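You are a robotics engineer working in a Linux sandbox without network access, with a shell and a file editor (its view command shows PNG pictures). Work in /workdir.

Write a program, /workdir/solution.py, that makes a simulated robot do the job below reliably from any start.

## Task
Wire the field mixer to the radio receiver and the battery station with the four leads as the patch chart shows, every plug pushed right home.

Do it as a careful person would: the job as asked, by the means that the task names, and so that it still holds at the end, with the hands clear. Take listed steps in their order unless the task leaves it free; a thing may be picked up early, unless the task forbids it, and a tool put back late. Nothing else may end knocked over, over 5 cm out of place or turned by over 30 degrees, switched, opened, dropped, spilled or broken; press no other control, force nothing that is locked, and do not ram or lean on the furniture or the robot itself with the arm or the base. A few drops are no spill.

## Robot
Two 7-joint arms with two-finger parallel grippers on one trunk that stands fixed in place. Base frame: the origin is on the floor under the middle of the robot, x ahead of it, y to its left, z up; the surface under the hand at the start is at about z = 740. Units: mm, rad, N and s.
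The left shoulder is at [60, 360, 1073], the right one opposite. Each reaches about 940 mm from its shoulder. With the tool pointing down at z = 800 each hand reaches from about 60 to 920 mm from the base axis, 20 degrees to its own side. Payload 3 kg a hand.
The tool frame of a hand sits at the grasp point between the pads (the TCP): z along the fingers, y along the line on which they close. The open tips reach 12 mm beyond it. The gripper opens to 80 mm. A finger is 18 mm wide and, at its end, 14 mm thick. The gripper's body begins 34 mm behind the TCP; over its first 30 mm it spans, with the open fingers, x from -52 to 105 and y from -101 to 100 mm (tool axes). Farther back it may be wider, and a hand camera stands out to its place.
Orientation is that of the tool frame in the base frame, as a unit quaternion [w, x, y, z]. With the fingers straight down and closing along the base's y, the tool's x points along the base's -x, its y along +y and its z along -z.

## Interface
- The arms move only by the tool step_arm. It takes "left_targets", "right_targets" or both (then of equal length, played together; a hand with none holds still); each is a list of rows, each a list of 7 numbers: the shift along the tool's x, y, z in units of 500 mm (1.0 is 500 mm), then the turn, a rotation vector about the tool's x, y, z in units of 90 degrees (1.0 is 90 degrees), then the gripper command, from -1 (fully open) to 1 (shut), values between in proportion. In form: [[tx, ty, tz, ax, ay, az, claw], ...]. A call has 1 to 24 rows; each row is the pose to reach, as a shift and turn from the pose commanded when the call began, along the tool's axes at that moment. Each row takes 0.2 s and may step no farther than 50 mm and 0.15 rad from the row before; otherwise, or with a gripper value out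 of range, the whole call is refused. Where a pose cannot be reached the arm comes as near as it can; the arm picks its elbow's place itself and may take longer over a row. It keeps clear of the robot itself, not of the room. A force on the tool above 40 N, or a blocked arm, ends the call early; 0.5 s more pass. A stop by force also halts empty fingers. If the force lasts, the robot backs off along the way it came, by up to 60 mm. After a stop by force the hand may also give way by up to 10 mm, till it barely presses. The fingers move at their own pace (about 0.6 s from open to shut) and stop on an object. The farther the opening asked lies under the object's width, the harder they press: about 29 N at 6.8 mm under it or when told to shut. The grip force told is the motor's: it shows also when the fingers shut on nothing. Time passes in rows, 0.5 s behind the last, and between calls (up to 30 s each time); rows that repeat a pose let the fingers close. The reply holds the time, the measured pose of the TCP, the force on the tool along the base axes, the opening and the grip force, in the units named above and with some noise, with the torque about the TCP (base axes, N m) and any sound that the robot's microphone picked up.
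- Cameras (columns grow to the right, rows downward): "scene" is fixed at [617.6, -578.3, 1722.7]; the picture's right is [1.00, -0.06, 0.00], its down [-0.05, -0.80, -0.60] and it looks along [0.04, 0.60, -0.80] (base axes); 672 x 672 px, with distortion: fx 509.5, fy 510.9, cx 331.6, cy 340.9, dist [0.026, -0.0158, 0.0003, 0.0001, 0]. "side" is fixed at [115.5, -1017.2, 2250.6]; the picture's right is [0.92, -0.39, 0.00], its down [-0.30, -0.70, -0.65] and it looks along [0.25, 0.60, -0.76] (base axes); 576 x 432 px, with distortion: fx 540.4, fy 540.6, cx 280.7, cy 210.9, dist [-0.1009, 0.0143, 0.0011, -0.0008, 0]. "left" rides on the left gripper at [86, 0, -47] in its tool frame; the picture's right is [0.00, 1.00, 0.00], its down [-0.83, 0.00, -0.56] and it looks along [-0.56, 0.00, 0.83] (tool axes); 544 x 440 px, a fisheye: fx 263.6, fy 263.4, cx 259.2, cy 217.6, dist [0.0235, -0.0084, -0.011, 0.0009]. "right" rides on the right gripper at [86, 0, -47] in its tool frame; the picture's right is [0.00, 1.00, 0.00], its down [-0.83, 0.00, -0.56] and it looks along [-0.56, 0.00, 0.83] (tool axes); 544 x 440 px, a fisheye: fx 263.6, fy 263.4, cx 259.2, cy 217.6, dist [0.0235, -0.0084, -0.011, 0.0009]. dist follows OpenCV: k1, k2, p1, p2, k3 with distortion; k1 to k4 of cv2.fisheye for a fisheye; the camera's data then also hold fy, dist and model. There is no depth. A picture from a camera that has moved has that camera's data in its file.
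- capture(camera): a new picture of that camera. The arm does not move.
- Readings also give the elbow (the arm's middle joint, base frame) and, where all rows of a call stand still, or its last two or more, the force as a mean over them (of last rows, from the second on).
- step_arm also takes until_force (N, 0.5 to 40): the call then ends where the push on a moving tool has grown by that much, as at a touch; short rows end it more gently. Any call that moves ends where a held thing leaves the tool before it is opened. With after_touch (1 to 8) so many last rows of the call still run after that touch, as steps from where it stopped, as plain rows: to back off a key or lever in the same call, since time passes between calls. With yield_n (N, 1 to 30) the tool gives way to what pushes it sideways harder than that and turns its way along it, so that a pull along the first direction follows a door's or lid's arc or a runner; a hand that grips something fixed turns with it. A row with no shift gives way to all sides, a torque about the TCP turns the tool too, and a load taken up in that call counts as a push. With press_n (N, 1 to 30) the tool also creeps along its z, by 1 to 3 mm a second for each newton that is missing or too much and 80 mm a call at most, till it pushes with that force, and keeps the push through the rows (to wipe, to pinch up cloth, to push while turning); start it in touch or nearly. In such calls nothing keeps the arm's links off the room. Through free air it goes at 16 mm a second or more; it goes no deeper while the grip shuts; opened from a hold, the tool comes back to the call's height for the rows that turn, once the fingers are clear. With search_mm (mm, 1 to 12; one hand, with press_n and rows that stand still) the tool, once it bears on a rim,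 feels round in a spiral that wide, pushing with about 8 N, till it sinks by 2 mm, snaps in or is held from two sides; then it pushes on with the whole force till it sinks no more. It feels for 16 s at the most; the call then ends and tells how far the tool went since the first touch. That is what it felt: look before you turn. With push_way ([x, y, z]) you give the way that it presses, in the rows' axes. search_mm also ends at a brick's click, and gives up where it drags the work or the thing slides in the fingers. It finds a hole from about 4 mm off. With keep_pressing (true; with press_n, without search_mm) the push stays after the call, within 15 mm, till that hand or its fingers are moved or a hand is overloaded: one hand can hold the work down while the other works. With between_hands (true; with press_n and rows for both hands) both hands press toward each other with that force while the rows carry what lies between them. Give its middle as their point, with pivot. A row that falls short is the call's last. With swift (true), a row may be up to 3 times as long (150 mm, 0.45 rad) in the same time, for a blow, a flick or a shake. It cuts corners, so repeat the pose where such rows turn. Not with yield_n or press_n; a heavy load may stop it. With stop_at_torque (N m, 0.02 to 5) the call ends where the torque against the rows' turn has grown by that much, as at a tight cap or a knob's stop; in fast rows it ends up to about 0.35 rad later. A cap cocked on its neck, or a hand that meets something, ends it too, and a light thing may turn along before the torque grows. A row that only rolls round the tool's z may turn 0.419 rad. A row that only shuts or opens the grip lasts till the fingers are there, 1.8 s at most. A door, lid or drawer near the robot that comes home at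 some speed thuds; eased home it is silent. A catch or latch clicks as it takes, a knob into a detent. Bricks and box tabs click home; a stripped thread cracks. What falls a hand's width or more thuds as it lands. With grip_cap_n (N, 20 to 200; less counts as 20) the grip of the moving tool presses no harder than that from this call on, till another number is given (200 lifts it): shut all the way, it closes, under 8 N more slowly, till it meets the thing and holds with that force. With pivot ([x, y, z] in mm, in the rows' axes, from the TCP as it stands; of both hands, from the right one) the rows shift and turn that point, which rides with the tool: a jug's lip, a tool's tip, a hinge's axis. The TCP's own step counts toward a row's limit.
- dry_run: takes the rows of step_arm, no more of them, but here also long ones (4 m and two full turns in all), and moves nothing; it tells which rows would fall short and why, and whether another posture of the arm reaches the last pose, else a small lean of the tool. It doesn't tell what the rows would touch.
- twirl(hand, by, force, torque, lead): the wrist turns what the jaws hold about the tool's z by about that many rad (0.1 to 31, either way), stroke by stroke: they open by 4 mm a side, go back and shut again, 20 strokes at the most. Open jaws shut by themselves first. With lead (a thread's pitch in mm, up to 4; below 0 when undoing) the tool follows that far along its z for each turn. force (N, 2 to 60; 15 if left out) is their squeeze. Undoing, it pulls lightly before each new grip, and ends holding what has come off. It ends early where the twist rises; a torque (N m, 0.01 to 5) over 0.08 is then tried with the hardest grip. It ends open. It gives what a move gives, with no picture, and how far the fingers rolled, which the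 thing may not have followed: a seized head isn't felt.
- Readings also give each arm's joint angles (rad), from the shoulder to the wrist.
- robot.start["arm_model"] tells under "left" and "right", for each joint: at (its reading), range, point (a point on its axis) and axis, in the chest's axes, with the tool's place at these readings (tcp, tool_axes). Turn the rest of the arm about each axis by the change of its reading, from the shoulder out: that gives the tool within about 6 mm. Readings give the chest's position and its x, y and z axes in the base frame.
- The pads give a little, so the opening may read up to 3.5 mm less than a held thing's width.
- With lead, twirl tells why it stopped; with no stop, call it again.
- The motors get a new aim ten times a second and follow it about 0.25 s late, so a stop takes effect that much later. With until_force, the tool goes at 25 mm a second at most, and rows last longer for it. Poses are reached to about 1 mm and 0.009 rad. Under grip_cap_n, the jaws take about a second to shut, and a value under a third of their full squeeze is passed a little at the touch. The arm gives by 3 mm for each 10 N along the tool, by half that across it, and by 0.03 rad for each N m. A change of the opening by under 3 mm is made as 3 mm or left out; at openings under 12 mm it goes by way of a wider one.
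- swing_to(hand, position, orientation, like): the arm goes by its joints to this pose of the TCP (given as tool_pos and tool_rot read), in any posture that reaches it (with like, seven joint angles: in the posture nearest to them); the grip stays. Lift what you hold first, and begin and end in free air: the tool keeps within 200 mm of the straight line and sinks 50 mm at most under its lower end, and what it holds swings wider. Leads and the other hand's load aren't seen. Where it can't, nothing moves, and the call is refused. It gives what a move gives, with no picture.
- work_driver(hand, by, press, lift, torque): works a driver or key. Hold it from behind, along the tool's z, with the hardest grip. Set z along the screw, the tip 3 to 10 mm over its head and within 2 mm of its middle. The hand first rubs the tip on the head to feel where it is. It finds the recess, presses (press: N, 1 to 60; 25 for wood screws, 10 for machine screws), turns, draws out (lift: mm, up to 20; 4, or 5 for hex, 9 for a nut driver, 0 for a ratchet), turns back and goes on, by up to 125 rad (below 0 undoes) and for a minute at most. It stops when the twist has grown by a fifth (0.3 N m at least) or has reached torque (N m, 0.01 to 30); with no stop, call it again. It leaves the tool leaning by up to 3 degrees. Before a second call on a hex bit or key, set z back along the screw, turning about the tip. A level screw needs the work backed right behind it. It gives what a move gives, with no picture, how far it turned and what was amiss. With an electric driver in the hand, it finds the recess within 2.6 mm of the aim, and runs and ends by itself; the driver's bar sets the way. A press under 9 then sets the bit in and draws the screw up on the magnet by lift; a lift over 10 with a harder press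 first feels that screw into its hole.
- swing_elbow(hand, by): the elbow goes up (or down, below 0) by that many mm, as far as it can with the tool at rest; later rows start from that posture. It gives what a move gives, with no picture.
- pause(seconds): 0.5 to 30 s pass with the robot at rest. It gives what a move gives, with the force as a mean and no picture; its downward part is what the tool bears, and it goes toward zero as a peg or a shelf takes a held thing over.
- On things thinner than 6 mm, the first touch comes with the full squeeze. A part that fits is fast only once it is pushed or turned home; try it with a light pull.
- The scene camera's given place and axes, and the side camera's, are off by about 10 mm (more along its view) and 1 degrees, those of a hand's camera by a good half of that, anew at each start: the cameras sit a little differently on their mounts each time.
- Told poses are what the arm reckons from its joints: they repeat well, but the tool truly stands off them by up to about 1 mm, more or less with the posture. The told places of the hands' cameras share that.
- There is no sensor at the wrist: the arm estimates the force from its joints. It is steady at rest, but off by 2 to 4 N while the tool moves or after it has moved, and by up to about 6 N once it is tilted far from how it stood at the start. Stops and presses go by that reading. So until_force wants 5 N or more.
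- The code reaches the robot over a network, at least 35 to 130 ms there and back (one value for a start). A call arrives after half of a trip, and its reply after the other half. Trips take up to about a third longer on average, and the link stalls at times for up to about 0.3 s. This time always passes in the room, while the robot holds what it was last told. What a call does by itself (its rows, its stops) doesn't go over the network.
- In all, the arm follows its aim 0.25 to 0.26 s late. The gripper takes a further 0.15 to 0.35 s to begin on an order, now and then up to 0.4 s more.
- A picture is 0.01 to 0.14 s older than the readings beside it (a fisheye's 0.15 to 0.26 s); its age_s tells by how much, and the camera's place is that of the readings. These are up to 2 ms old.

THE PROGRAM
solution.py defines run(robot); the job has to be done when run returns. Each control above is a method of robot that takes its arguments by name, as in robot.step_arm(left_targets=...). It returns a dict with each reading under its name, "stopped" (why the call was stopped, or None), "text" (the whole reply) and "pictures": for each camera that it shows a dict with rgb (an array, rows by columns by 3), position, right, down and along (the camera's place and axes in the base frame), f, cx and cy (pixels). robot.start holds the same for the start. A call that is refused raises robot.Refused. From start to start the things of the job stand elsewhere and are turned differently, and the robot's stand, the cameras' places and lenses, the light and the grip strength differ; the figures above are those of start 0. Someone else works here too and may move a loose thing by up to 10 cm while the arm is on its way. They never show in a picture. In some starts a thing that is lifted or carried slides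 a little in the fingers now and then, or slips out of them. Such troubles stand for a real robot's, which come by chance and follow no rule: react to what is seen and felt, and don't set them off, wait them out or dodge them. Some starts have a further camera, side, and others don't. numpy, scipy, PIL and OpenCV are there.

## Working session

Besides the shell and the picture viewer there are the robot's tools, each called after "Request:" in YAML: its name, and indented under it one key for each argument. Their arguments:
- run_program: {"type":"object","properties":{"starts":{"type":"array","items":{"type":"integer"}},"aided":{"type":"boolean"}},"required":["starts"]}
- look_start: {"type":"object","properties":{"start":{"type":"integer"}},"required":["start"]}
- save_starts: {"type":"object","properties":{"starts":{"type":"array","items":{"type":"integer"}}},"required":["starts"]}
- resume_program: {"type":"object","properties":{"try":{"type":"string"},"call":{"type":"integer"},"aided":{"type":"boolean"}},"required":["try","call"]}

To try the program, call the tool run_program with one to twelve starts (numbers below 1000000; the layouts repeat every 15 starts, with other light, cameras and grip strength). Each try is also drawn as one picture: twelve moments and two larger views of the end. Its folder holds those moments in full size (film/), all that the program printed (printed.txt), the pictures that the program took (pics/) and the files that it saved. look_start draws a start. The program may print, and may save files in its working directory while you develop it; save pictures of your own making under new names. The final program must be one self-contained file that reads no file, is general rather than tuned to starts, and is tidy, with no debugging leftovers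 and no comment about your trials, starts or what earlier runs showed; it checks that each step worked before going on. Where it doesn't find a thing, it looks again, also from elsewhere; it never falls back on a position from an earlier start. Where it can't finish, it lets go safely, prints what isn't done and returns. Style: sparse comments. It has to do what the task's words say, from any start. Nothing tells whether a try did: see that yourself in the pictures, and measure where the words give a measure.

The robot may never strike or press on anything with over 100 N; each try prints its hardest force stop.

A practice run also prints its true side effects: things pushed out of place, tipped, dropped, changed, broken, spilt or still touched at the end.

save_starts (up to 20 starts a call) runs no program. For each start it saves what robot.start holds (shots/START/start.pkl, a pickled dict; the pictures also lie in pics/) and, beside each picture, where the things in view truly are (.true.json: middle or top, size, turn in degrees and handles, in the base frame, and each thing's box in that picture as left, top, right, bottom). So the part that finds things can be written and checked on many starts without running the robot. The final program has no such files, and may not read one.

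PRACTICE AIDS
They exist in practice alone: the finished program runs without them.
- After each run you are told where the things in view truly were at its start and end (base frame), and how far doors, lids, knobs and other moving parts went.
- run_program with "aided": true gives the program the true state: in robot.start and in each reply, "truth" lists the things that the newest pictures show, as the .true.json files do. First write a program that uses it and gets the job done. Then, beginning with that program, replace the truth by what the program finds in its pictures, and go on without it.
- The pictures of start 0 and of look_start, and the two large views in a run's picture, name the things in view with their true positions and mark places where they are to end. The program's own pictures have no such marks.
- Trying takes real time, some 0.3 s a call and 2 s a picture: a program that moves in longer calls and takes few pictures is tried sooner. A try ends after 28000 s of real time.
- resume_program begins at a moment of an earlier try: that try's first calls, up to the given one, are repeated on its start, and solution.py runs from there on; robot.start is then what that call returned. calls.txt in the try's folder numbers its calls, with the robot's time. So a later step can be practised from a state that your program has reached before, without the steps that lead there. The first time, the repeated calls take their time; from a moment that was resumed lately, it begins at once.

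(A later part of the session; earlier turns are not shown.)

```bash
cd /workdir/dev; wc -l p/*.py; cat build.py; cat p/00_dbg.py; cat p/10_base.py
```

```text
   54 p/00_dbg.py
  219 p/10_base.py
  160 p/20_rings.py
   46 p/30_chart.py
  143 p/40_plugs.py
  454 p/50_job.py
 1076 total
import sys,glob,re,pickle
# build.py debug [RUN:start CALL] [tail.py] -> solution.py (debug build); build.py final -> clean build; no argument -> lib only
parts=sorted(glob.glob('/workdir/dev/p/*.py')); A=sys.argv[1:]
s=''.join(open(p).read() for p in parts)
open('/workdir/dev/lib.py','w').write(s)
if A==['final']:
    s=''.join(open(p).read() for p in parts if '00_dbg' not in p)
    s=''.join(l for l in s.splitlines(True) if not l.rstrip().endswith('#DBG'))
    s=re.sub(r'\.look\([^()]*\)','.look()',s).replace('def look(self, tag=""):','def look(self):')
    open('/workdir/solution.py','w').write(s.rstrip()+'\n')
elif A:
    if len(A)>2:
        a=A[1].split(':'); d=glob.glob(f'/workdir/runs/{int(a[0]):03d}_start{a[1] if a[1:] else "*"}')[0]
        with open(d+'/state.pk','rb') as f:
            while True:
                st=pickle.load(f)
                if st['call']==int(A[2]): break
        s=s.replace('RESUME=None','RESUME='+repr(pickle.dumps(st)))
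        s=s.replace('picture = robot.start["pictures"][name]','picture = dict(position=np.zeros(3),right=[1,0,0],down=[0,1,0],along=[0,0,1])')
    for t in A:
        if t.endswith('.py'): s+='\n'+open(t).read()
    open('/workdir/solution.py','w').write(s)
compile(s,'solution.py','exec')
import pickle as _pk, time as _tm, numpy as _np
_np.set_printoptions(precision=2, suppress=True, linewidth=220)
_LOG=[]; _F=None; _CALLS=[0]; TRUTH={}
def log(*a):
    global _F
    if _F is None: _F=open('dbg.txt','w')
    _F.write('# '+' '.join((f'{x:.2f}' if isinstance(x,(float,_np.floating)) else str(x)) for x in a)+'\n'); _F.flush()
def log_read(arm,reply):
    global _F
    if _F is None: _F=open('dbg.txt','w')
    ex=[l[:110] for l in reply.get('text','').split('\n') if l and not l.startswith(('t:','left_','right_','chest','left joints','right joints'))]
    _F.write(f"t {reply.get('t')} {arm.name[0]} {arm.pose} e{(arm.pose-arm.aim)[:3]} F{arm.force} op {arm.opening} {ex or ''}\n"); _F.flush()
def log_picture(arm,reply,tag,cam=None):
    cam=cam or arm.name
    TRUTH['now']=reply.get('truth')
    e=dict(tag=tag,cam=cam,pic=reply['pictures'][cam],pose=arm.pose.copy(),mount=arm.mount.copy(),white=arm.white.copy(),truth=reply.get('truth'),opening=arm.opening)
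    with open('log.pk','ab') as f: _pk.dump(e,f)
    _LOG.append(tag); log('pic',len(_LOG)-1,tag,cam)
def outside(arm,tag,cam='scene'):
    log_picture(arm,arm.robot.capture(camera=cam),tag,cam)
def truth(name):
    return [t for t in (TRUTH.get('now') or []) if t['name']==name]
def _plugs(colour): return truth(colour+' plug')
def true_plugs(colour): return [(t['centre'],t['tilt']) for t in _plugs(colour)]
def true_offset(plug):
    mid=plug.point((plug.kind.pin-40)/2)
    return [((_np.array(t['centre'])-mid)@plug.axes,t['tilt']) for t in _plugs(plug.colour) if _np.linalg.norm(t['centre']-mid)<30]
_FULL={'mixer':('field mixer',48.3),'receiver':('radio receiver',47.2),'station':('battery station',49.2)}
def true_device(d):
    return [(_np.array(t['centre'])-way(t['yaw']+90)*_FULL[d.name][1])[:2].round(1).tolist()+[t['yaw']+90] for t in truth(_FULL[d.name][0])]
def true_gap(colour,hole):
    return [round(float(hole[0]-t['centre'][0]+(KINDS[colour].pin-40)/2),1) for t in _plugs(colour) if _np.linalg.norm(t['centre']-hole)<45]
RESUME=None
class _Count:
    def __init__(s,r): s._r=r; s.start=r.start; s.Refused=r.Refused
    def __getattr__(s,n):
        f=getattr(s._r,n)
        def g(*a,**k): _CALLS[0]+=1; return f(*a,**k)
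        return g
def snapshot(job,name,args):
    log('=====',name,[a for a in args if isinstance(a,(str,tuple))],'call',_CALLS[0])
    arm=lambda a:dict(mount=a.mount,told_mount=a.told_mount,white=a.white,aim=a.aim,width=a.width,held=a.held and (a.held.colour,a.held.place))
    d=dict(call=_CALLS[0],left=arm(job.left),right=arm(job.right),board=job.board and job.board.place,devices={n:d.place for n,d in job.devices.items()},
           clues={c:(a.name,p) for c,(a,p) in job.clues.items()},rest={k:v for k,v in vars(job).items() if k not in('left','right','board','devices','clues','mishaps')})
    with open('state.pk','ab') as f: _pk.dump(d,f)
def restore(job):
    job.left.robot=job.right.robot=_Count(job.left.robot)
    if RESUME:
        d=_pk.loads(RESUME); _CALLS[0]=d['call']
        for a in (job.left,job.right):
            vars(a).update(d[a.name]); a.held=a.held and Plug(*a.held); a.read(a.robot.start); a.aim=a.pose
        job.board=None if d['board'] is None else Device('mixer',d['board']); job.devices={n:Device(n,p) for n,p in d['devices'].items()}
        job.clues={c:(getattr(job,a),p) for c,(a,p) in d['clues'].items()}; vars(job).update(d['rest'])
    return job
"""Wires the field mixer to the radio receiver and the battery station as the patch chart shows.

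Lengths are in mm and angles in degrees. A pose is (x, y, z, heading, lean, roll): heading is the
way a held plug points, lean tips the hand back from it, and roll turns the hand about it.
"""
import collections
import itertools

import cv2
import numpy as np
from scipy import ndimage
from scipy.optimize import least_squares
from scipy.spatial.transform import Rotation

UP = np.array([0.0, 0.0, 1.0])
FLIP = np.diag([-1.0, 1.0, -1.0])
TABLE = 740.0
BOARD_THICKNESS = 11.0
SOCKET_HEIGHT = 51.0
RING_RADIUS, RING_SCORE = 10.6, 0.2

# Sockets from left to right, as on the chart, each with its offset from the middle of the face.
SOCKETS = {
    "receiver": {"A": 35.0, "B": -35.0},
    "mixer": {"IN 1": 100.0, "IN 2": 60.0, "IN 3": 20.0, "IN 4": -20.0, "TC": -60.0, "DC": -100.0},
    "station": {"TC": 35.0, "DC": -35.0},
}
DEVICE_OFFSETS = {"receiver": 260.0, "mixer": 0.0, "station": -250.0}

# Barrel radius, pin radius, pin length, and mixes of red, green and blue that are all high on that colour alone.
Kind = collections.namedtuple("Kind", "radius pin_radius pin mixes")
KINDS = {
    "red": Kind(7.0, 3.2, 30.0, ((1.7, -4.25, 2.55), (1.9, -1.9, 0.0))),
    "blue": Kind(7.0, 3.2, 30.0, ((0.0, -2.2, 2.2), (-1.8, 0.0, 1.8))),
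    "yellow": Kind(6.0, 1.75, 14.0, ((-0.8, 1.7, -0.9), (0.0, 1.0, -1.0))),
    "white": Kind(6.0, 2.75, 10.0, ((0.0, 0.0, 0.6), (0.6, 0.0, 0.0))),
}
BARREL, BOOT_RADIUS = 30.0, 3.5
HOME_GAP = 1.8

LEAN, RAKE_LEAN = 8.0, -25.0
GRIP_BACK = 22.0
IN_HAND = np.array([0.0, 0.0, 0.0, 0.0, LEAN, 0.0])
TRAVEL_HEIGHT = 960.0
LOOKOUTS = ((520, 720), (690, -310), (480, 420), (480, 130), (480, -80), (430, -330), (720, 700), (380, 750))


class Setback(Exception):
    """A step did not work out."""


def way(heading):
    return np.array([np.cos(np.radians(heading)), np.sin(np.radians(heading)), 0.0])


def heading_of(vector):
    return np.degrees(np.arctan2(vector[1], vector[0]))


def wrap(angle):
    return (angle + 180.0) % 360.0 - 180.0


def pose_at(point, heading, lean=0.0, roll=0.0):
    return np.array([*point, heading, lean, roll], float)


def shifted(pose, shift):
    return pose + [*shift, 0, 0, 0]


def fingertip_drop(lean):
    """How far the fingers' lowest corner lies under the TCP."""
    return 12 * np.cos(np.radians(lean)) + 9 * abs(np.sin(np.radians(lean)))


def camera_axes(picture):
    u, _, v = np.linalg.svd(np.array([picture["right"], picture["down"], picture["along"]]).T)
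    return u @ v


def attitude(pose):
    return Rotation.from_euler("ZYX", [pose[3], -pose[4], pose[5]], degrees=True).as_matrix() @ FLIP


class View:
    """A hand camera's picture; mount holds the camera's shift from the TCP and a correction of its axes."""

    def __init__(self, picture, mount, white, pose):
        self.picture, self.mount, self.pose = picture, mount, pose
        self.rgb = (picture["rgb"] / white).astype(np.float32)
        self.gray = self.rgb.mean(2)
        self.told = camera_axes(picture)

    def frame(self, mount=None):
        mount = self.mount if mount is None else mount
        return self.pose[:3] + self.told @ mount[:3], self.told @ Rotation.from_rotvec(mount[3:]).as_matrix()

    def project(self, points, mount=None):
        eye, axes = self.frame(mount)
        q, lens = (points - eye) @ axes, self.picture
        r = np.hypot(q[..., 0], q[..., 1]) + 1e-9
        angle = np.arctan2(r, q[..., 2])
        near = np.minimum(angle, 1.25) ** 2
        gain = angle * (1 + sum(k * near ** (i + 1) for i, k in enumerate(lens["dist"]))) / r
        return np.stack([lens["f"] * gain * q[..., 0] + lens["cx"], lens["fy"] * gain * q[..., 1] + lens["cy"]], -1)

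    def amount(self, colour):
        return np.maximum((self.rgb @ np.float32(KINDS[colour].mixes).T).min(2), 0)

    def sample(self, image, points):
        return cv2.remap(image, self.project(points).astype(np.float32), None, cv2.INTER_CUBIC)


class Arm:
    def __init__(self, robot, name):
        self.robot, self.name = robot, name
        self.side = 1 if name == "left" else -1
        self.shoulder = np.array(robot.start["arm_model"][name]["point"][0]) + robot.start["chest position"]
        self.aim, self.held = np.zeros(6), None
        self.read(robot.start)
        self.aim, self.width = self.pose, min(80.0, self.opening)
        picture = robot.start["pictures"][name]
        self.told_mount = np.r_[camera_axes(picture).T @ (picture["position"] - self.pose[:3]), 0, 0, 0]
        self.mount, self.white = self.told_mount.copy(), np.full(3, 105.0)

    def read(self, reply):
        w, *xyz = reply[self.name + "_tool_rot"]
        turn = Rotation.from_matrix(Rotation.from_quat([*xyz, w]).as_matrix() @ FLIP)
        heading, pitch, roll = turn.as_euler("ZYX", degrees=True)
        self.pose = pose_at(reply[self.name + "_tool_pos"], self.aim[3] + wrap(heading - self.aim[3]), -pitch, roll)
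        self.force = np.array(reply[self.name + "_ft_force"], float)  #DBG
        self.opening = reply[self.name + "_opening"]
        self.stopped, self.text = reply.get("stopped"), reply.get("text", "")
        log_read(self, reply)  #DBG

    def play(self, poses, **options):
        """Runs through the poses from the last aim on; tells whether it got to the end."""
        for first in range(0, len(poses), 24):
            part, axes = poses[first:first + 24], attitude(self.aim)
            rows = [[*(axes.T @ (pose[:3] - self.aim[:3]) / 500),
                     *(Rotation.from_matrix(axes.T @ attitude(pose)).as_rotvec() / (np.pi / 2)),
                     1 - self.width / 40] for pose in part]
            reply = self.robot.step_arm(**{self.name + "_targets": np.array(rows).tolist()}, **options)
            self.aim = (self.aim + part[-1]) / 2 if reply["stopped"] else part[-1]
            self.read(reply)
            if self.stopped or "press_n" in options:
                self.aim = self.pose
            if self.stopped:
                return False
        return True

    def path(self, start, end, step=45.0, eased=False):
        change = end - start
        count = max(1, np.linalg.norm(change[:3]) / step, np.abs(change[3:]).sum() / 8)
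        share = np.linspace(0, 1, int(np.ceil(count * (np.pi / 2 if eased else 1))) + 1)[1:]
        if eased:
            share = (1 - np.cos(np.pi * share)) / 2
        return [start + change * s for s in share]

    def move(self, *poses, step=45.0, eased=False, settle=0, **options):
        """Moves through free air, from the measured pose on."""
        self.aim = self.pose
        rows = []
        for start, end in zip((self.aim, *poses), poses):
            rows += self.path(start, end, step, eased)
        return self.play(rows + rows[-1:] * settle, **options)

    def go(self, *poses, **options):
        if not self.move(*poses, **options):
            raise Setback(f"the {self.name} hand was stopped: {self.stopped}")
        if np.linalg.norm(self.pose[:3] - poses[-1][:3]) > 12 or abs(self.pose[3] - poses[-1][3]) > 8:
            raise Setback(f"the {self.name} hand fell short")

    def grip(self, width):
        self.width = width
        self.play([self.aim])

    def touch_down(self, pose):
        """Lowers the hand till it meets what lies under it, which should be about at that pose."""
        self.go(shifted(pose, UP * 22), settle=1)
        if self.move(shifted(pose, UP * 3), step=4, until_force=6):
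            self.move(shifted(pose, UP * -13), step=0.7, until_force=5)
        log("touch", self.pose[2] - pose[2], (self.stopped or "")[:70])  #DBG

    def spare_reach(self, pose):
        """How much farther out the wrist could go at that pose."""
        axis = attitude(pose)[:, 2]
        wrist = pose[:3] - 207 * axis - self.shoulder
        outward = wrist - axis * (wrist @ axis)
        return 719 - np.linalg.norm(wrist - 88 * outward / np.linalg.norm(outward))

    def within_reach(self, pose, spare=15):
        inward = -way(heading_of(pose[:3] - self.shoulder))
        while self.spare_reach(pose) < spare:
            pose = shifted(pose, inward * 4)
        return pose

    def nearest_heading(self, point, heading):
        """The heading, or the nearest to it, that the wrist can turn to at that point."""
        middle = heading_of(point - self.shoulder) - 45 * self.side
        return middle + np.clip(wrap(heading - middle), -155, 155)

    def pose_for(self, front, heading, twist=0.0):
        """The pose that holds the plug level with the front of its barrel at that point."""
        turn = Rotation.from_euler("ZX", [heading, twist], degrees=True).as_matrix() @ self.held.axes.T
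        yaw, pitch, roll = Rotation.from_matrix(turn @ attitude(IN_HAND) @ FLIP).as_euler("ZYX", degrees=True)
        return pose_at(front - turn @ self.held.place[:3], heading + wrap(yaw - heading), -pitch, roll)

    def holding(self):
        """The held plug as it stands now."""
        return self.held.carried(IN_HAND, self.pose)

    def look(self, tag=""):
        reply = self.robot.capture(camera=self.name)
        log_picture(self, reply, tag)  #DBG
        return View(reply["pictures"][self.name], self.mount, self.white, self.pose)
```

```bash
cd /workdir/dev; cat p/50_job.py
```

```text
class Job:
    def __init__(self, robot):
        self.left, self.right = Arm(robot, "left"), Arm(robot, "right")
        self.mishaps = (Setback, robot.Refused)
        self.board, self.devices, self.wiring = None, {}, {}
        self.gaps, self.snaps = {}, collections.Counter()
        self.clues, self.turned = {}, set()
        self.setbacks = 0

    @property
    def table(self):
        return self.board.place[2] - SOCKET_HEIGHT

    def surface(self, point):
        if point is None:
            return self.table
        left, out = self.board.local(point)
        return self.table + BOARD_THICKNESS * (abs(left) < 400 and -110 < out < 181)

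    def spot(self, left, out, height):
        return self.board.point(left, out, height - SOCKET_HEIGHT)

    def socket(self, end, out=0.0, up=0.0):
        return self.devices[end[0]].point(SOCKETS[end[0]][end[1]], out, up)

    def colour_of(self, end):
        return next(colour for colour, ends in self.wiring.items() if end in ends)

    def partner(self, end):
        return next(other for other in self.wiring[self.colour_of(end)] if other != end)

    def side_of(self, end):
        """1 if the socket lies to the left of its partner, else -1."""
        return np.sign(self.board.local(self.socket(end))[0] - self.board.local(self.socket(self.partner(end)))[0])

    def is_home(self, end):
        return end in self.gaps and (self.gaps[end] < HOME_GAP or self.gaps[end] < 3 and self.snaps[end] > 1)

    def other(self, arm):
        return self.right if arm is self.left else self.left

    def arm_for(self, end):
        return self.right if end[0] == "station" else self.left

    def variation(self):
        """A number that changes with each setback, so that a new try differs from the last."""
        return (0, 1, -1)[self.setbacks % 3]

    def travel(self, arm, pose, **options):
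        """Goes up, across and down to the pose, with the other arm out of the way."""
        if self.other(arm).pose[2] < 1040 or abs(self.other(arm).pose[1]) < 450:
            self.park(self.other(arm))
        self.hop(arm, pose, **options)

    def hop(self, arm, pose, **options):
        height = max(TRAVEL_HEIGHT, min(arm.pose[2], pose[2]))
        way_points = [arm.within_reach(pose_at([*p[:2], max(p[2], height)], *p[3:])) for p in (arm.pose, pose)]
        arm.go(*way_points, pose, **options)

    def park(self, arm):
        self.hop(arm, pose_at([400, 620 if arm is self.left else -480, 1050], 0))

    def survey(self):
        """Finds the devices, checks both hand cameras against their sockets and reads the chart."""
        left, right = self.left, self.right
        left.width = 0
        self.travel(left, pose_at([500 - 40 * abs(self.variation()), 250 + 60 * self.variation(), 960], 0, 20), settle=2)
        spots = ring_spots(left.look("panel"), TABLE + SOCKET_HEIGHT)
        mixer = Device("mixer", [700, 250, TABLE + SOCKET_HEIGHT, 0])
        spots = mixer.match(spots, 500)
        self.devices = {"mixer": mixer}
        for name in ("receiver", "station"):
            self.devices[name] = Device(name, [*mixer.point(DEVICE_OFFSETS[name]), mixer.heading])
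            spots = self.devices[name].match(spots, 130)
        calibrate(left, [mixer, self.devices["receiver"]], 100)
        self.board = Device("mixer", mixer.place)
        left.width = 0
        left.go(pose_at(mixer.point(0, 100, 200), mixer.heading, 20))
        for sideways, out, lean in ((0, -20, 36), (50, 0, 32), (-50, 0, 40), (0, 50, 36)):
            left.go(pose_at(mixer.point(sideways, out, 230), mixer.heading, lean), settle=2)
            wiring = read_chart(left.look("chart"), mixer)
            if wiring:
                break
        else:
            raise Setback("the patch chart could not be read")
        left.go(pose_at(mixer.point(0, 100, 230), mixer.heading))
        station = self.devices["station"]
        self.travel(right, pose_at(station.point(0, 200, 130), station.heading, 20), settle=2)
        station.match(ring_spots(right.look("panel"), station.place[2]), 150)
        calibrate(right, [station, Device("mixer", mixer.place)], 20)
        self.wiring = wiring

    def loose_plugs(self, view, colour):
        """The plugs of that colour that lie in view, without those that sit in sockets."""
        eye, found = view.frame()[0], []
        seated = [self.socket(end, self.gaps[end] + BARREL / 2) - eye for end in self.wiring[colour] if end in self.gaps]
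        for plug in spot_plugs(view, colour, self.surface):
            middle = plug.point(-BARREL / 2)
            left, out = self.board.local(middle)
            ray = (middle - eye) / np.linalg.norm(middle - eye)
            if (out > 10 or abs(left) > 370) and all(np.linalg.norm(np.cross(ray, s)) > 22 for s in seated):
                found.append(plug)
        log("plugs", colour, [(p.place[:4].round(), round(float(p.score), 2)) for p in found])  #DBG
        return found

    def find(self, colour, end):
        """Looks for the lead's loose plugs, first where they should be, then all over the table."""
        own = self.arm_for(end)
        clue = self.clues.get(colour, (own, LOOKOUTS[own is self.right]))
        lookouts = sorted(LOOKOUTS, key=lambda point: np.linalg.norm(np.subtract(point, clue[1][:2])))
        for k, (arm, point) in enumerate([clue] + [(self.left if p[1] > 0 else self.right, p) for p in lookouts]):
            arm.width = 0
            pose = pose_at([*point[:2], self.table + (230 if k else 260)], 30 * self.variation() * (k > 0), -5)
            self.travel(arm, arm.within_reach(pose), settle=1)
            plugs = self.loose_plugs(arm.look("find " + colour), colour)
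            if plugs:
                self.clues[colour] = arm, point
                return plugs
        self.inspect_lead(colour)
        raise Setback(f"no loose {colour} plug is in sight")

    def grasp_pose(self, arm, plug):
        point = plug.point(-GRIP_BACK)
        height = self.surface(point) + fingertip_drop(LEAN)
        return pose_at([*point[:2], height], arm.nearest_heading(point, plug.heading), LEAN)

    def spare_for(self, arm, plug):
        return arm.spare_reach(self.grasp_pose(arm, plug)) - 12

    def leaves_untwisted(self, arm, plug, end):
        """Whether the wrist can turn the plug to its socket the way round that bends the lead into a plain U."""
        bend = 120 * self.side_of(end)
        return abs(self.grasp_pose(arm, plug)[3] - bend - wrap(plug.heading - bend)) < 25

    def look_closer(self, arm, plug):
        """Goes over the plug and measures it, following it if it lies elsewhere by now."""
        for attempt in range(3):
            grasp = self.grasp_pose(arm, plug)
            above = arm.within_reach(pose_at(grasp[:3] + way(grasp[3]) * 25 + UP * 62, grasp[3]), 5)
            if self.board.local(above)[1] < 110 and abs(self.board.local(above)[0]) < 420:
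                above = shifted(above, UP * 25)
            self.travel(arm, above, settle=3)
            view = arm.look("above")
            seen = self.loose_plugs(view, plug.colour)
            if not seen:
                break
            nearest = min(seen, key=lambda p: np.linalg.norm(p.place[:3] - plug.place[:3]))
            moved = np.linalg.norm(nearest.place[:3] - plug.place[:3]) > 20 or abs(wrap(nearest.heading - plug.heading)) > 30
            plug, share = fit_plug(view, nearest, np.array([5, 5, 0.01, 10, 0.01]))
            log("closer", plug.place, share, moved, true_offset(plug))  #DBG
            if not moved:
                return plug
        raise Setback(f"the {plug.colour} plug is no longer there")

    def pick(self, arm, plug):
        arm.width = 2 * plug.kind.radius + 14
        plug = self.look_closer(arm, plug)
        grasp = self.grasp_pose(arm, plug)
        if arm.spare_reach(grasp) < 5:
            raise Setback(f"the {plug.colour} plug is out of reach")
        arm.width += 0.3 * abs(wrap(grasp[3] - plug.heading))
        arm.touch_down(grasp)
        touched = arm.pose[2]
        arm.move(shifted(arm.pose, UP * 0.6))
        arm.grip(0)
        ahead = np.linalg.norm(plug.place[:2] - arm.pose[:2])
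        below = fingertip_drop(LEAN) + arm.pose[2] - touched - plug.kind.radius
        arm.held = Plug(plug.colour, [ahead, 0, -below, 0, 0])
        log("held0", arm.held.place, arm.opening, arm.spare_reach(grasp))  #DBG
        self.check_grip(arm)
        inward = way(heading_of(self.spot(0, 150, 0) - arm.pose[:3]))
        arm.go(shifted(arm.pose, UP * 15), shifted(arm.pose, UP * 50 + inward * 10), step=15, settle=2)
        self.check_hold(arm, arm.look("lifted"))

    def check_grip(self, arm):
        if not -4 < arm.opening - 2 * arm.held.kind.radius < 0.5:
            raise Setback(f"the {arm.held.colour} plug is not in the fingers")

    def check_hold(self, arm, view):
        """Allows for a small slide in the fingers and gives up on a large one."""
        self.check_grip(arm)
        held, pin = arm.held, arm.held.kind.pin
        seen, share = None, -1
        for up, pitch in itertools.product((0, 4, -4, 8), (0, 10, -10, 20)):
            guess = Plug(held.colour, held.place + [0, 0, up, 0, pitch]).carried(IN_HAND, arm.pose)
            plug, found = fit_plug(view, guess, np.array([0.01, 0.7, 2, 1, 5]), sides=False)
            if found > share + 0.15:
                seen, share = plug.carried(arm.pose, IN_HAND), found
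        rise, tilt = seen.point(pin)[2] - held.point(pin)[2], seen.place[4] - held.place[4] - 1
        log("held", seen.place, "share", share, "rise", rise, "tilt", tilt, arm.opening, true_offset(arm.holding()))  #DBG
        if share < 0.55 or abs(seen.place[4]) > 8 or not -10.5 < seen.place[2] < -2:
            raise Setback(f"the {held.colour} plug has slid in the fingers")
        if abs(rise) > 1.6 or abs(tilt) > 2.5:
            held.place[[2, 4]] = seen.place[2], seen.place[4] - 1

    def rake(self, arm, plug):
        """Draws a plug that lies too far out towards the arm with the shut fingers."""
        middle = plug.point(-BARREL / 2)
        inward = way(heading_of(arm.shoulder - middle))
        start = pose_at(middle - inward * 18, arm.nearest_heading(middle, heading_of(inward)), RAKE_LEAN)
        start[2] = self.surface(middle) + fingertip_drop(RAKE_LEAN)
        log("rake", start, arm.spare_reach(start), self.spare_for(arm, plug))  #DBG
        if arm.spare_reach(start) < 0:
            raise Setback(f"the {plug.colour} plug is out of reach")
        arm.width = 0
        self.travel(arm, shifted(start, UP * 40))
        arm.touch_down(start)
        arm.move(shifted(arm.pose, UP * 2))
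        arm.move(shifted(arm.pose, inward * (40 - self.spare_for(arm, plug))), step=6, until_force=12)
        arm.go(shifted(arm.pose, UP * 8 - inward * 6), shifted(arm.pose, UP * 60), step=15)

    def spread(self, arm, end):
        """Lifts the lead clear of the others and lays its second plug on the table before the mixer."""
        left, heading = self.board.local(self.socket(end))[0], self.board.heading
        across = left - 200 * self.side_of(end)
        arm.go(arm.within_reach(pose_at([*arm.pose[:2], self.table + 500], arm.pose[3], LEAN), 25), step=35, eased=True)
        outside(arm, "hang")  #DBG
        over = arm.within_reach(pose_at(self.spot(across, 195, 500), heading, LEAN), 25)
        arm.go(over, step=30, eased=True, settle=6)
        self.clues[arm.held.colour] = arm, over[:3] - way(heading) * 70
        self.check_grip(arm)
        arm.go(shifted(over, UP * -40), self.panel_pose(end), step=20)
        outside(arm, "laid"); log("laid", true_plugs(arm.held.colour), over[:3])  #DBG

    def put_down(self, arm, end):
        """Lays the held plug on the table before its socket, where both hands reach it."""
        side, colour = self.side_of(end), arm.held.colour
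        front = self.spot(self.board.local(self.socket(end))[0] - 20 * side, 240, arm.held.kind.radius)
        heading = arm.nearest_heading(front, self.board.heading + 40 * side)
        pose = arm.within_reach(pose_at([*(front - way(heading) * GRIP_BACK)[:2], self.table + fingertip_drop(LEAN)], heading, LEAN))
        self.clues[colour] = self.arm_for(end), pose[:3]
        lift = max(0, self.table + 110 - arm.pose[2])
        arm.go(shifted(arm.pose, UP * lift), shifted(pose, UP * 95), step=25)
        arm.touch_down(pose)
        self.let_go(arm)

    def let_go(self, arm):
        arm.grip(24)
        arm.held = None
        arm.go(shifted(arm.pose, UP * 35 - way(arm.pose[3]) * 5), step=15)

    def panel_pose(self, end):
        """From here the hand sees the device's sockets, past a held plug and its cable."""
        device = self.devices[end[0]]
        left = SOCKETS[end[0]][end[1]] - (20 if end[0] == "mixer" else 35) * np.sign(SOCKETS[end[0]][end[1]])
        return pose_at(device.point(left + 12 * self.variation(), 170, 100), device.heading, 20)

    def find_hole(self, view, end):
        device = self.devices[end[0]]
        pixel = find_ring(view, self.socket(end), way(device.heading + 90), 6)
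        if pixel is None:
            raise Setback(f"the {end[0]}'s socket {end[1]} is not in sight")
        return device.on_face(view, pixel)

    def insert(self, arm, end):
        device, pin = self.devices[end[0]], arm.held.kind.pin
        arm.go(shifted(arm.pose, UP * max(0, self.table + 110 - arm.pose[2])), self.panel_pose(end), step=25, settle=2)
        view = arm.look("panel")
        self.check_hold(arm, view)
        sightings = device.relocate(view)
        log("dev", device.place, len(sightings), true_device(device))  #DBG
        arm.go(arm.pose_for(self.socket(end, 64, -10), device.heading), step=25, settle=3)
        view = arm.look("aim")
        self.check_hold(arm, view)
        device.refit(sightings + device.sightings(view, 6))
        hole = self.find_hole(view, end)
        log("hole", hole, hole - self.socket(end), device.place)  #DBG
        inward = way(device.heading)
        arm.go(arm.pose_for(hole - inward * (pin + 12), device.heading), step=20)
        arm.move(arm.pose_for(hole - inward * (pin + 3), device.heading), step=3, settle=1, until_force=8)
        if not self.push(arm, end, hole):
            arm.look("rim")  #DBG
            arm.move(arm.pose, arm.pose, press_n=7, search_mm=4, push_way=(attitude(arm.pose).T @ inward).tolist())
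            log("search", arm.text[-260:])  #DBG
            front = arm.holding().place[:3]
            if not self.push(arm, end, front + inward * ((hole - front) @ inward)):
                raise Setback(f"the {arm.held.colour} plug missed its socket")
        self.let_go(arm)
        self.inspect([end])

    def push(self, arm, end, hole):
        """Works the plug in, twisting it so that it goes at a force that doesn't shove the device away.

        Returns False if the pin bears on the rim.
        """
        heading, pin = self.devices[end[0]].heading, arm.held.kind.pin
        inward = way(heading)

        def at(depth, twist=0.0):
            return arm.pose_for(hole + inward * (depth - pin), heading, twist)

        def measure():
            offset = arm.holding().place[:3] - hole
            return offset @ inward + pin, offset - inward * (offset @ inward)

        arm.aim = arm.pose
        goal = depth = measure()[0]
        for _ in range(45):
            start, goal, before = goal, max(goal + 0.4, depth + 3), depth
            arm.play([at(start + (goal - start) * k / 12, 9.2 * np.sin(np.pi * k / 3)) for k in range(1, 13)])
            depth, aside = measure()
            log("push", goal, depth, arm.force, "snap" in arm.text, arm.stopped)  #DBG
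            self.check_grip(arm)
            if "snap" in arm.text:
                self.snaps[end] += 1
                arm.play([at(depth + 2)] * 2)
                break
            if arm.stopped or depth > pin + 6 or depth < 3 and depth - before < 0.4:
                break
            if depth > 4:
                hole = hole + aside / 2
        arm.play([at(depth - 0.3)] * 2)
        if depth >= 3:
            self.gaps[end] = max(HOME_GAP, pin - depth)
        return depth >= 3

    def push_again(self, end):
        """Takes hold of a plug that stands out of its socket and pushes it home."""
        arm, device = self.arm_for(end), self.devices[end[0]]
        self.inspect([end])
        if end not in self.gaps or self.is_home(end):
            return
        arm.width = 24
        arm.held = Plug(self.colour_of(end), [GRIP_BACK, 0, -6, 0, 0])
        grasp, arm.held, held = arm.pose_for(self.socket(end, self.gaps[end]), device.heading), None, arm.held
        arm.go(shifted(grasp, UP * 30), step=20, settle=1)
        if not arm.move(grasp, step=4, settle=2, until_force=6):
            raise Setback(f"the fingers could not get round the {held.colour} plug")
        arm.grip(0)
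        arm.held = held
        self.check_grip(arm)
        self.push(arm, end, arm.holding().place[:3] + way(device.heading) * self.gaps[end])
        self.let_go(arm)
        self.inspect([end])

    def inspect(self, ends):
        """Measures how far the plugs stand out of these neighbouring sockets."""
        arm, device = self.arm_for(ends[0]), self.devices[ends[0][0]]
        left = np.mean([SOCKETS[name][socket] for name, socket in ends])
        arm.width = 24
        for attempt, sideways in enumerate((0, 20, -20)):
            if attempt:
                self.travel(arm, self.panel_pose(ends[0]), settle=2)
                device.relocate(arm.look("panel"))
            pose = pose_at(device.point(left + sideways, 35, 75), device.heading, 18)
            if np.linalg.norm(arm.pose[:3] - pose[:3]) < 60:
                arm.go(pose, settle=3)
            else:
                self.travel(arm, pose, settle=3)
            view = arm.look("check")
            sightings = device.sightings(view, 14)
            if len(sightings) < 2:
                continue
            device.refit(sightings)
            holes = {u: device.on_face(view, pixel) for _, u, pixel in sightings}
            gaps = {end: measure_gap(view, self.colour_of(end), holes.get(SOCKETS[end[0]][end[1]], self.socket(end)),
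                                     device.heading) for end in ends}
            log("dev", device.place, len(sightings), true_device(device))  #DBG
            if None not in gaps.values() or attempt:
                self.gaps = {end: gap for end, gap in {**self.gaps, **gaps}.items() if gap is not None}
                return
        raise Setback(f"the {device.name}'s sockets are not in sight")

    def inspect_lead(self, colour):
        for end in self.wiring[colour]:
            self.inspect([end])

    def inspect_all(self):
        for name, sockets in SOCKETS.items():
            for side in (1, -1) if name == "mixer" else (0,):
                ends = [end for ends in self.wiring.values() for end in ends
                        if end[0] == name and sockets[end[1]] * side >= 0]
                if ends:
                    self.inspect(ends)

    def advance(self, colour, end):
        """Takes the next step towards getting a plug home in that socket."""
        if end in self.gaps:
            return self.push_again(end)
        arm = self.arm_for(end)
        helper, first = self.other(arm), self.partner(end) not in self.gaps
        plug = max(self.find(colour, end), key=lambda p: self.spare_for(arm, p))
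        awkward = not (first or colour in self.turned or self.leaves_untwisted(arm, plug, end))
        if self.spare_for(helper, plug) > 0 and (
                self.spare_for(arm, plug) < 0 or awkward and self.leaves_untwisted(helper, plug, end)):
            self.pick(helper, plug)
            self.put_down(helper, end)
            self.turned.add(colour)
        elif self.spare_for(arm, plug) < 0:
            self.rake(max((arm, helper), key=lambda a: self.spare_for(a, plug)), plug)
        else:
            self.pick(arm, plug)
            if first:
                self.spread(arm, end)
            self.insert(arm, end)

    def recover(self, end):
        """Empties the hands and lifts them."""
        for arm in (self.left, self.right):
            try:
                if arm.held and arm.opening > 1.5 and end not in self.gaps:
                    if self.devices[end[0]].local(arm.pose)[1] < 90 and arm.pose[2] > self.table + 35:
                        arm.move(shifted(arm.pose, way(arm.pose[3]) * -50), step=10)
                    self.put_down(arm, end)
                elif arm.held and arm.opening <= 1.5:
                    self.clues[arm.held.colour] = arm, arm.pose[:3] - way(arm.pose[3]) * 40
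            except self.mishaps as mishap:
                print(f"Setback: {mishap}.")
            if arm.held or arm.pose[2] < self.table + 110:
                arm.held = None
                arm.grip(24)
                arm.move(arm.within_reach(shifted(arm.pose, UP * 70), 0), step=15)

    def attempt(self, step, *arguments, end=None):
        snapshot(self, step.__name__, arguments)  #DBG
        try:
            step(*arguments)
            return True
        except self.mishaps as mishap:
            print(f"Setback: {mishap}.")
            log("SETBACK", mishap); outside(self.left, "setback")  #DBG
            self.setbacks += 1
            self.recover(end)
            return False

    def missing(self):
        return [end for ends in self.wiring.values() for end in ends if not self.is_home(end)]

    def wire(self, colour):
        for _ in range(10):
            ends = sorted((end for end in self.wiring[colour] if not self.is_home(end)),
                          key=lambda end: (end not in self.gaps, end[0] == "mixer"))
            if ends:
                self.attempt(self.advance, colour, ends[0], end=ends[0])


def run(robot):
    job = Job(robot)
    job = restore(job)  #DBG
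    for _ in range(5):
        if not job.wiring:
            job.attempt(job.survey)
    for _ in range(3 if job.wiring else 0):
        for colour in ("white", "yellow", "blue", "red"):
            job.wire(colour)
        if job.attempt(job.inspect_all) and not job.missing():
            break
    for arm in (job.left, job.right):
        job.attempt(job.park, arm)
    if not job.wiring:
        print("Not done: the devices or the patch chart could not be made out, so no lead is plugged in.")
    for device, socket in job.missing():
        print(f"Not done: the {job.colour_of((device, socket))} plug is not home in the {device}'s socket {socket}.")
    outside(job.left, "end")  #DBG
```

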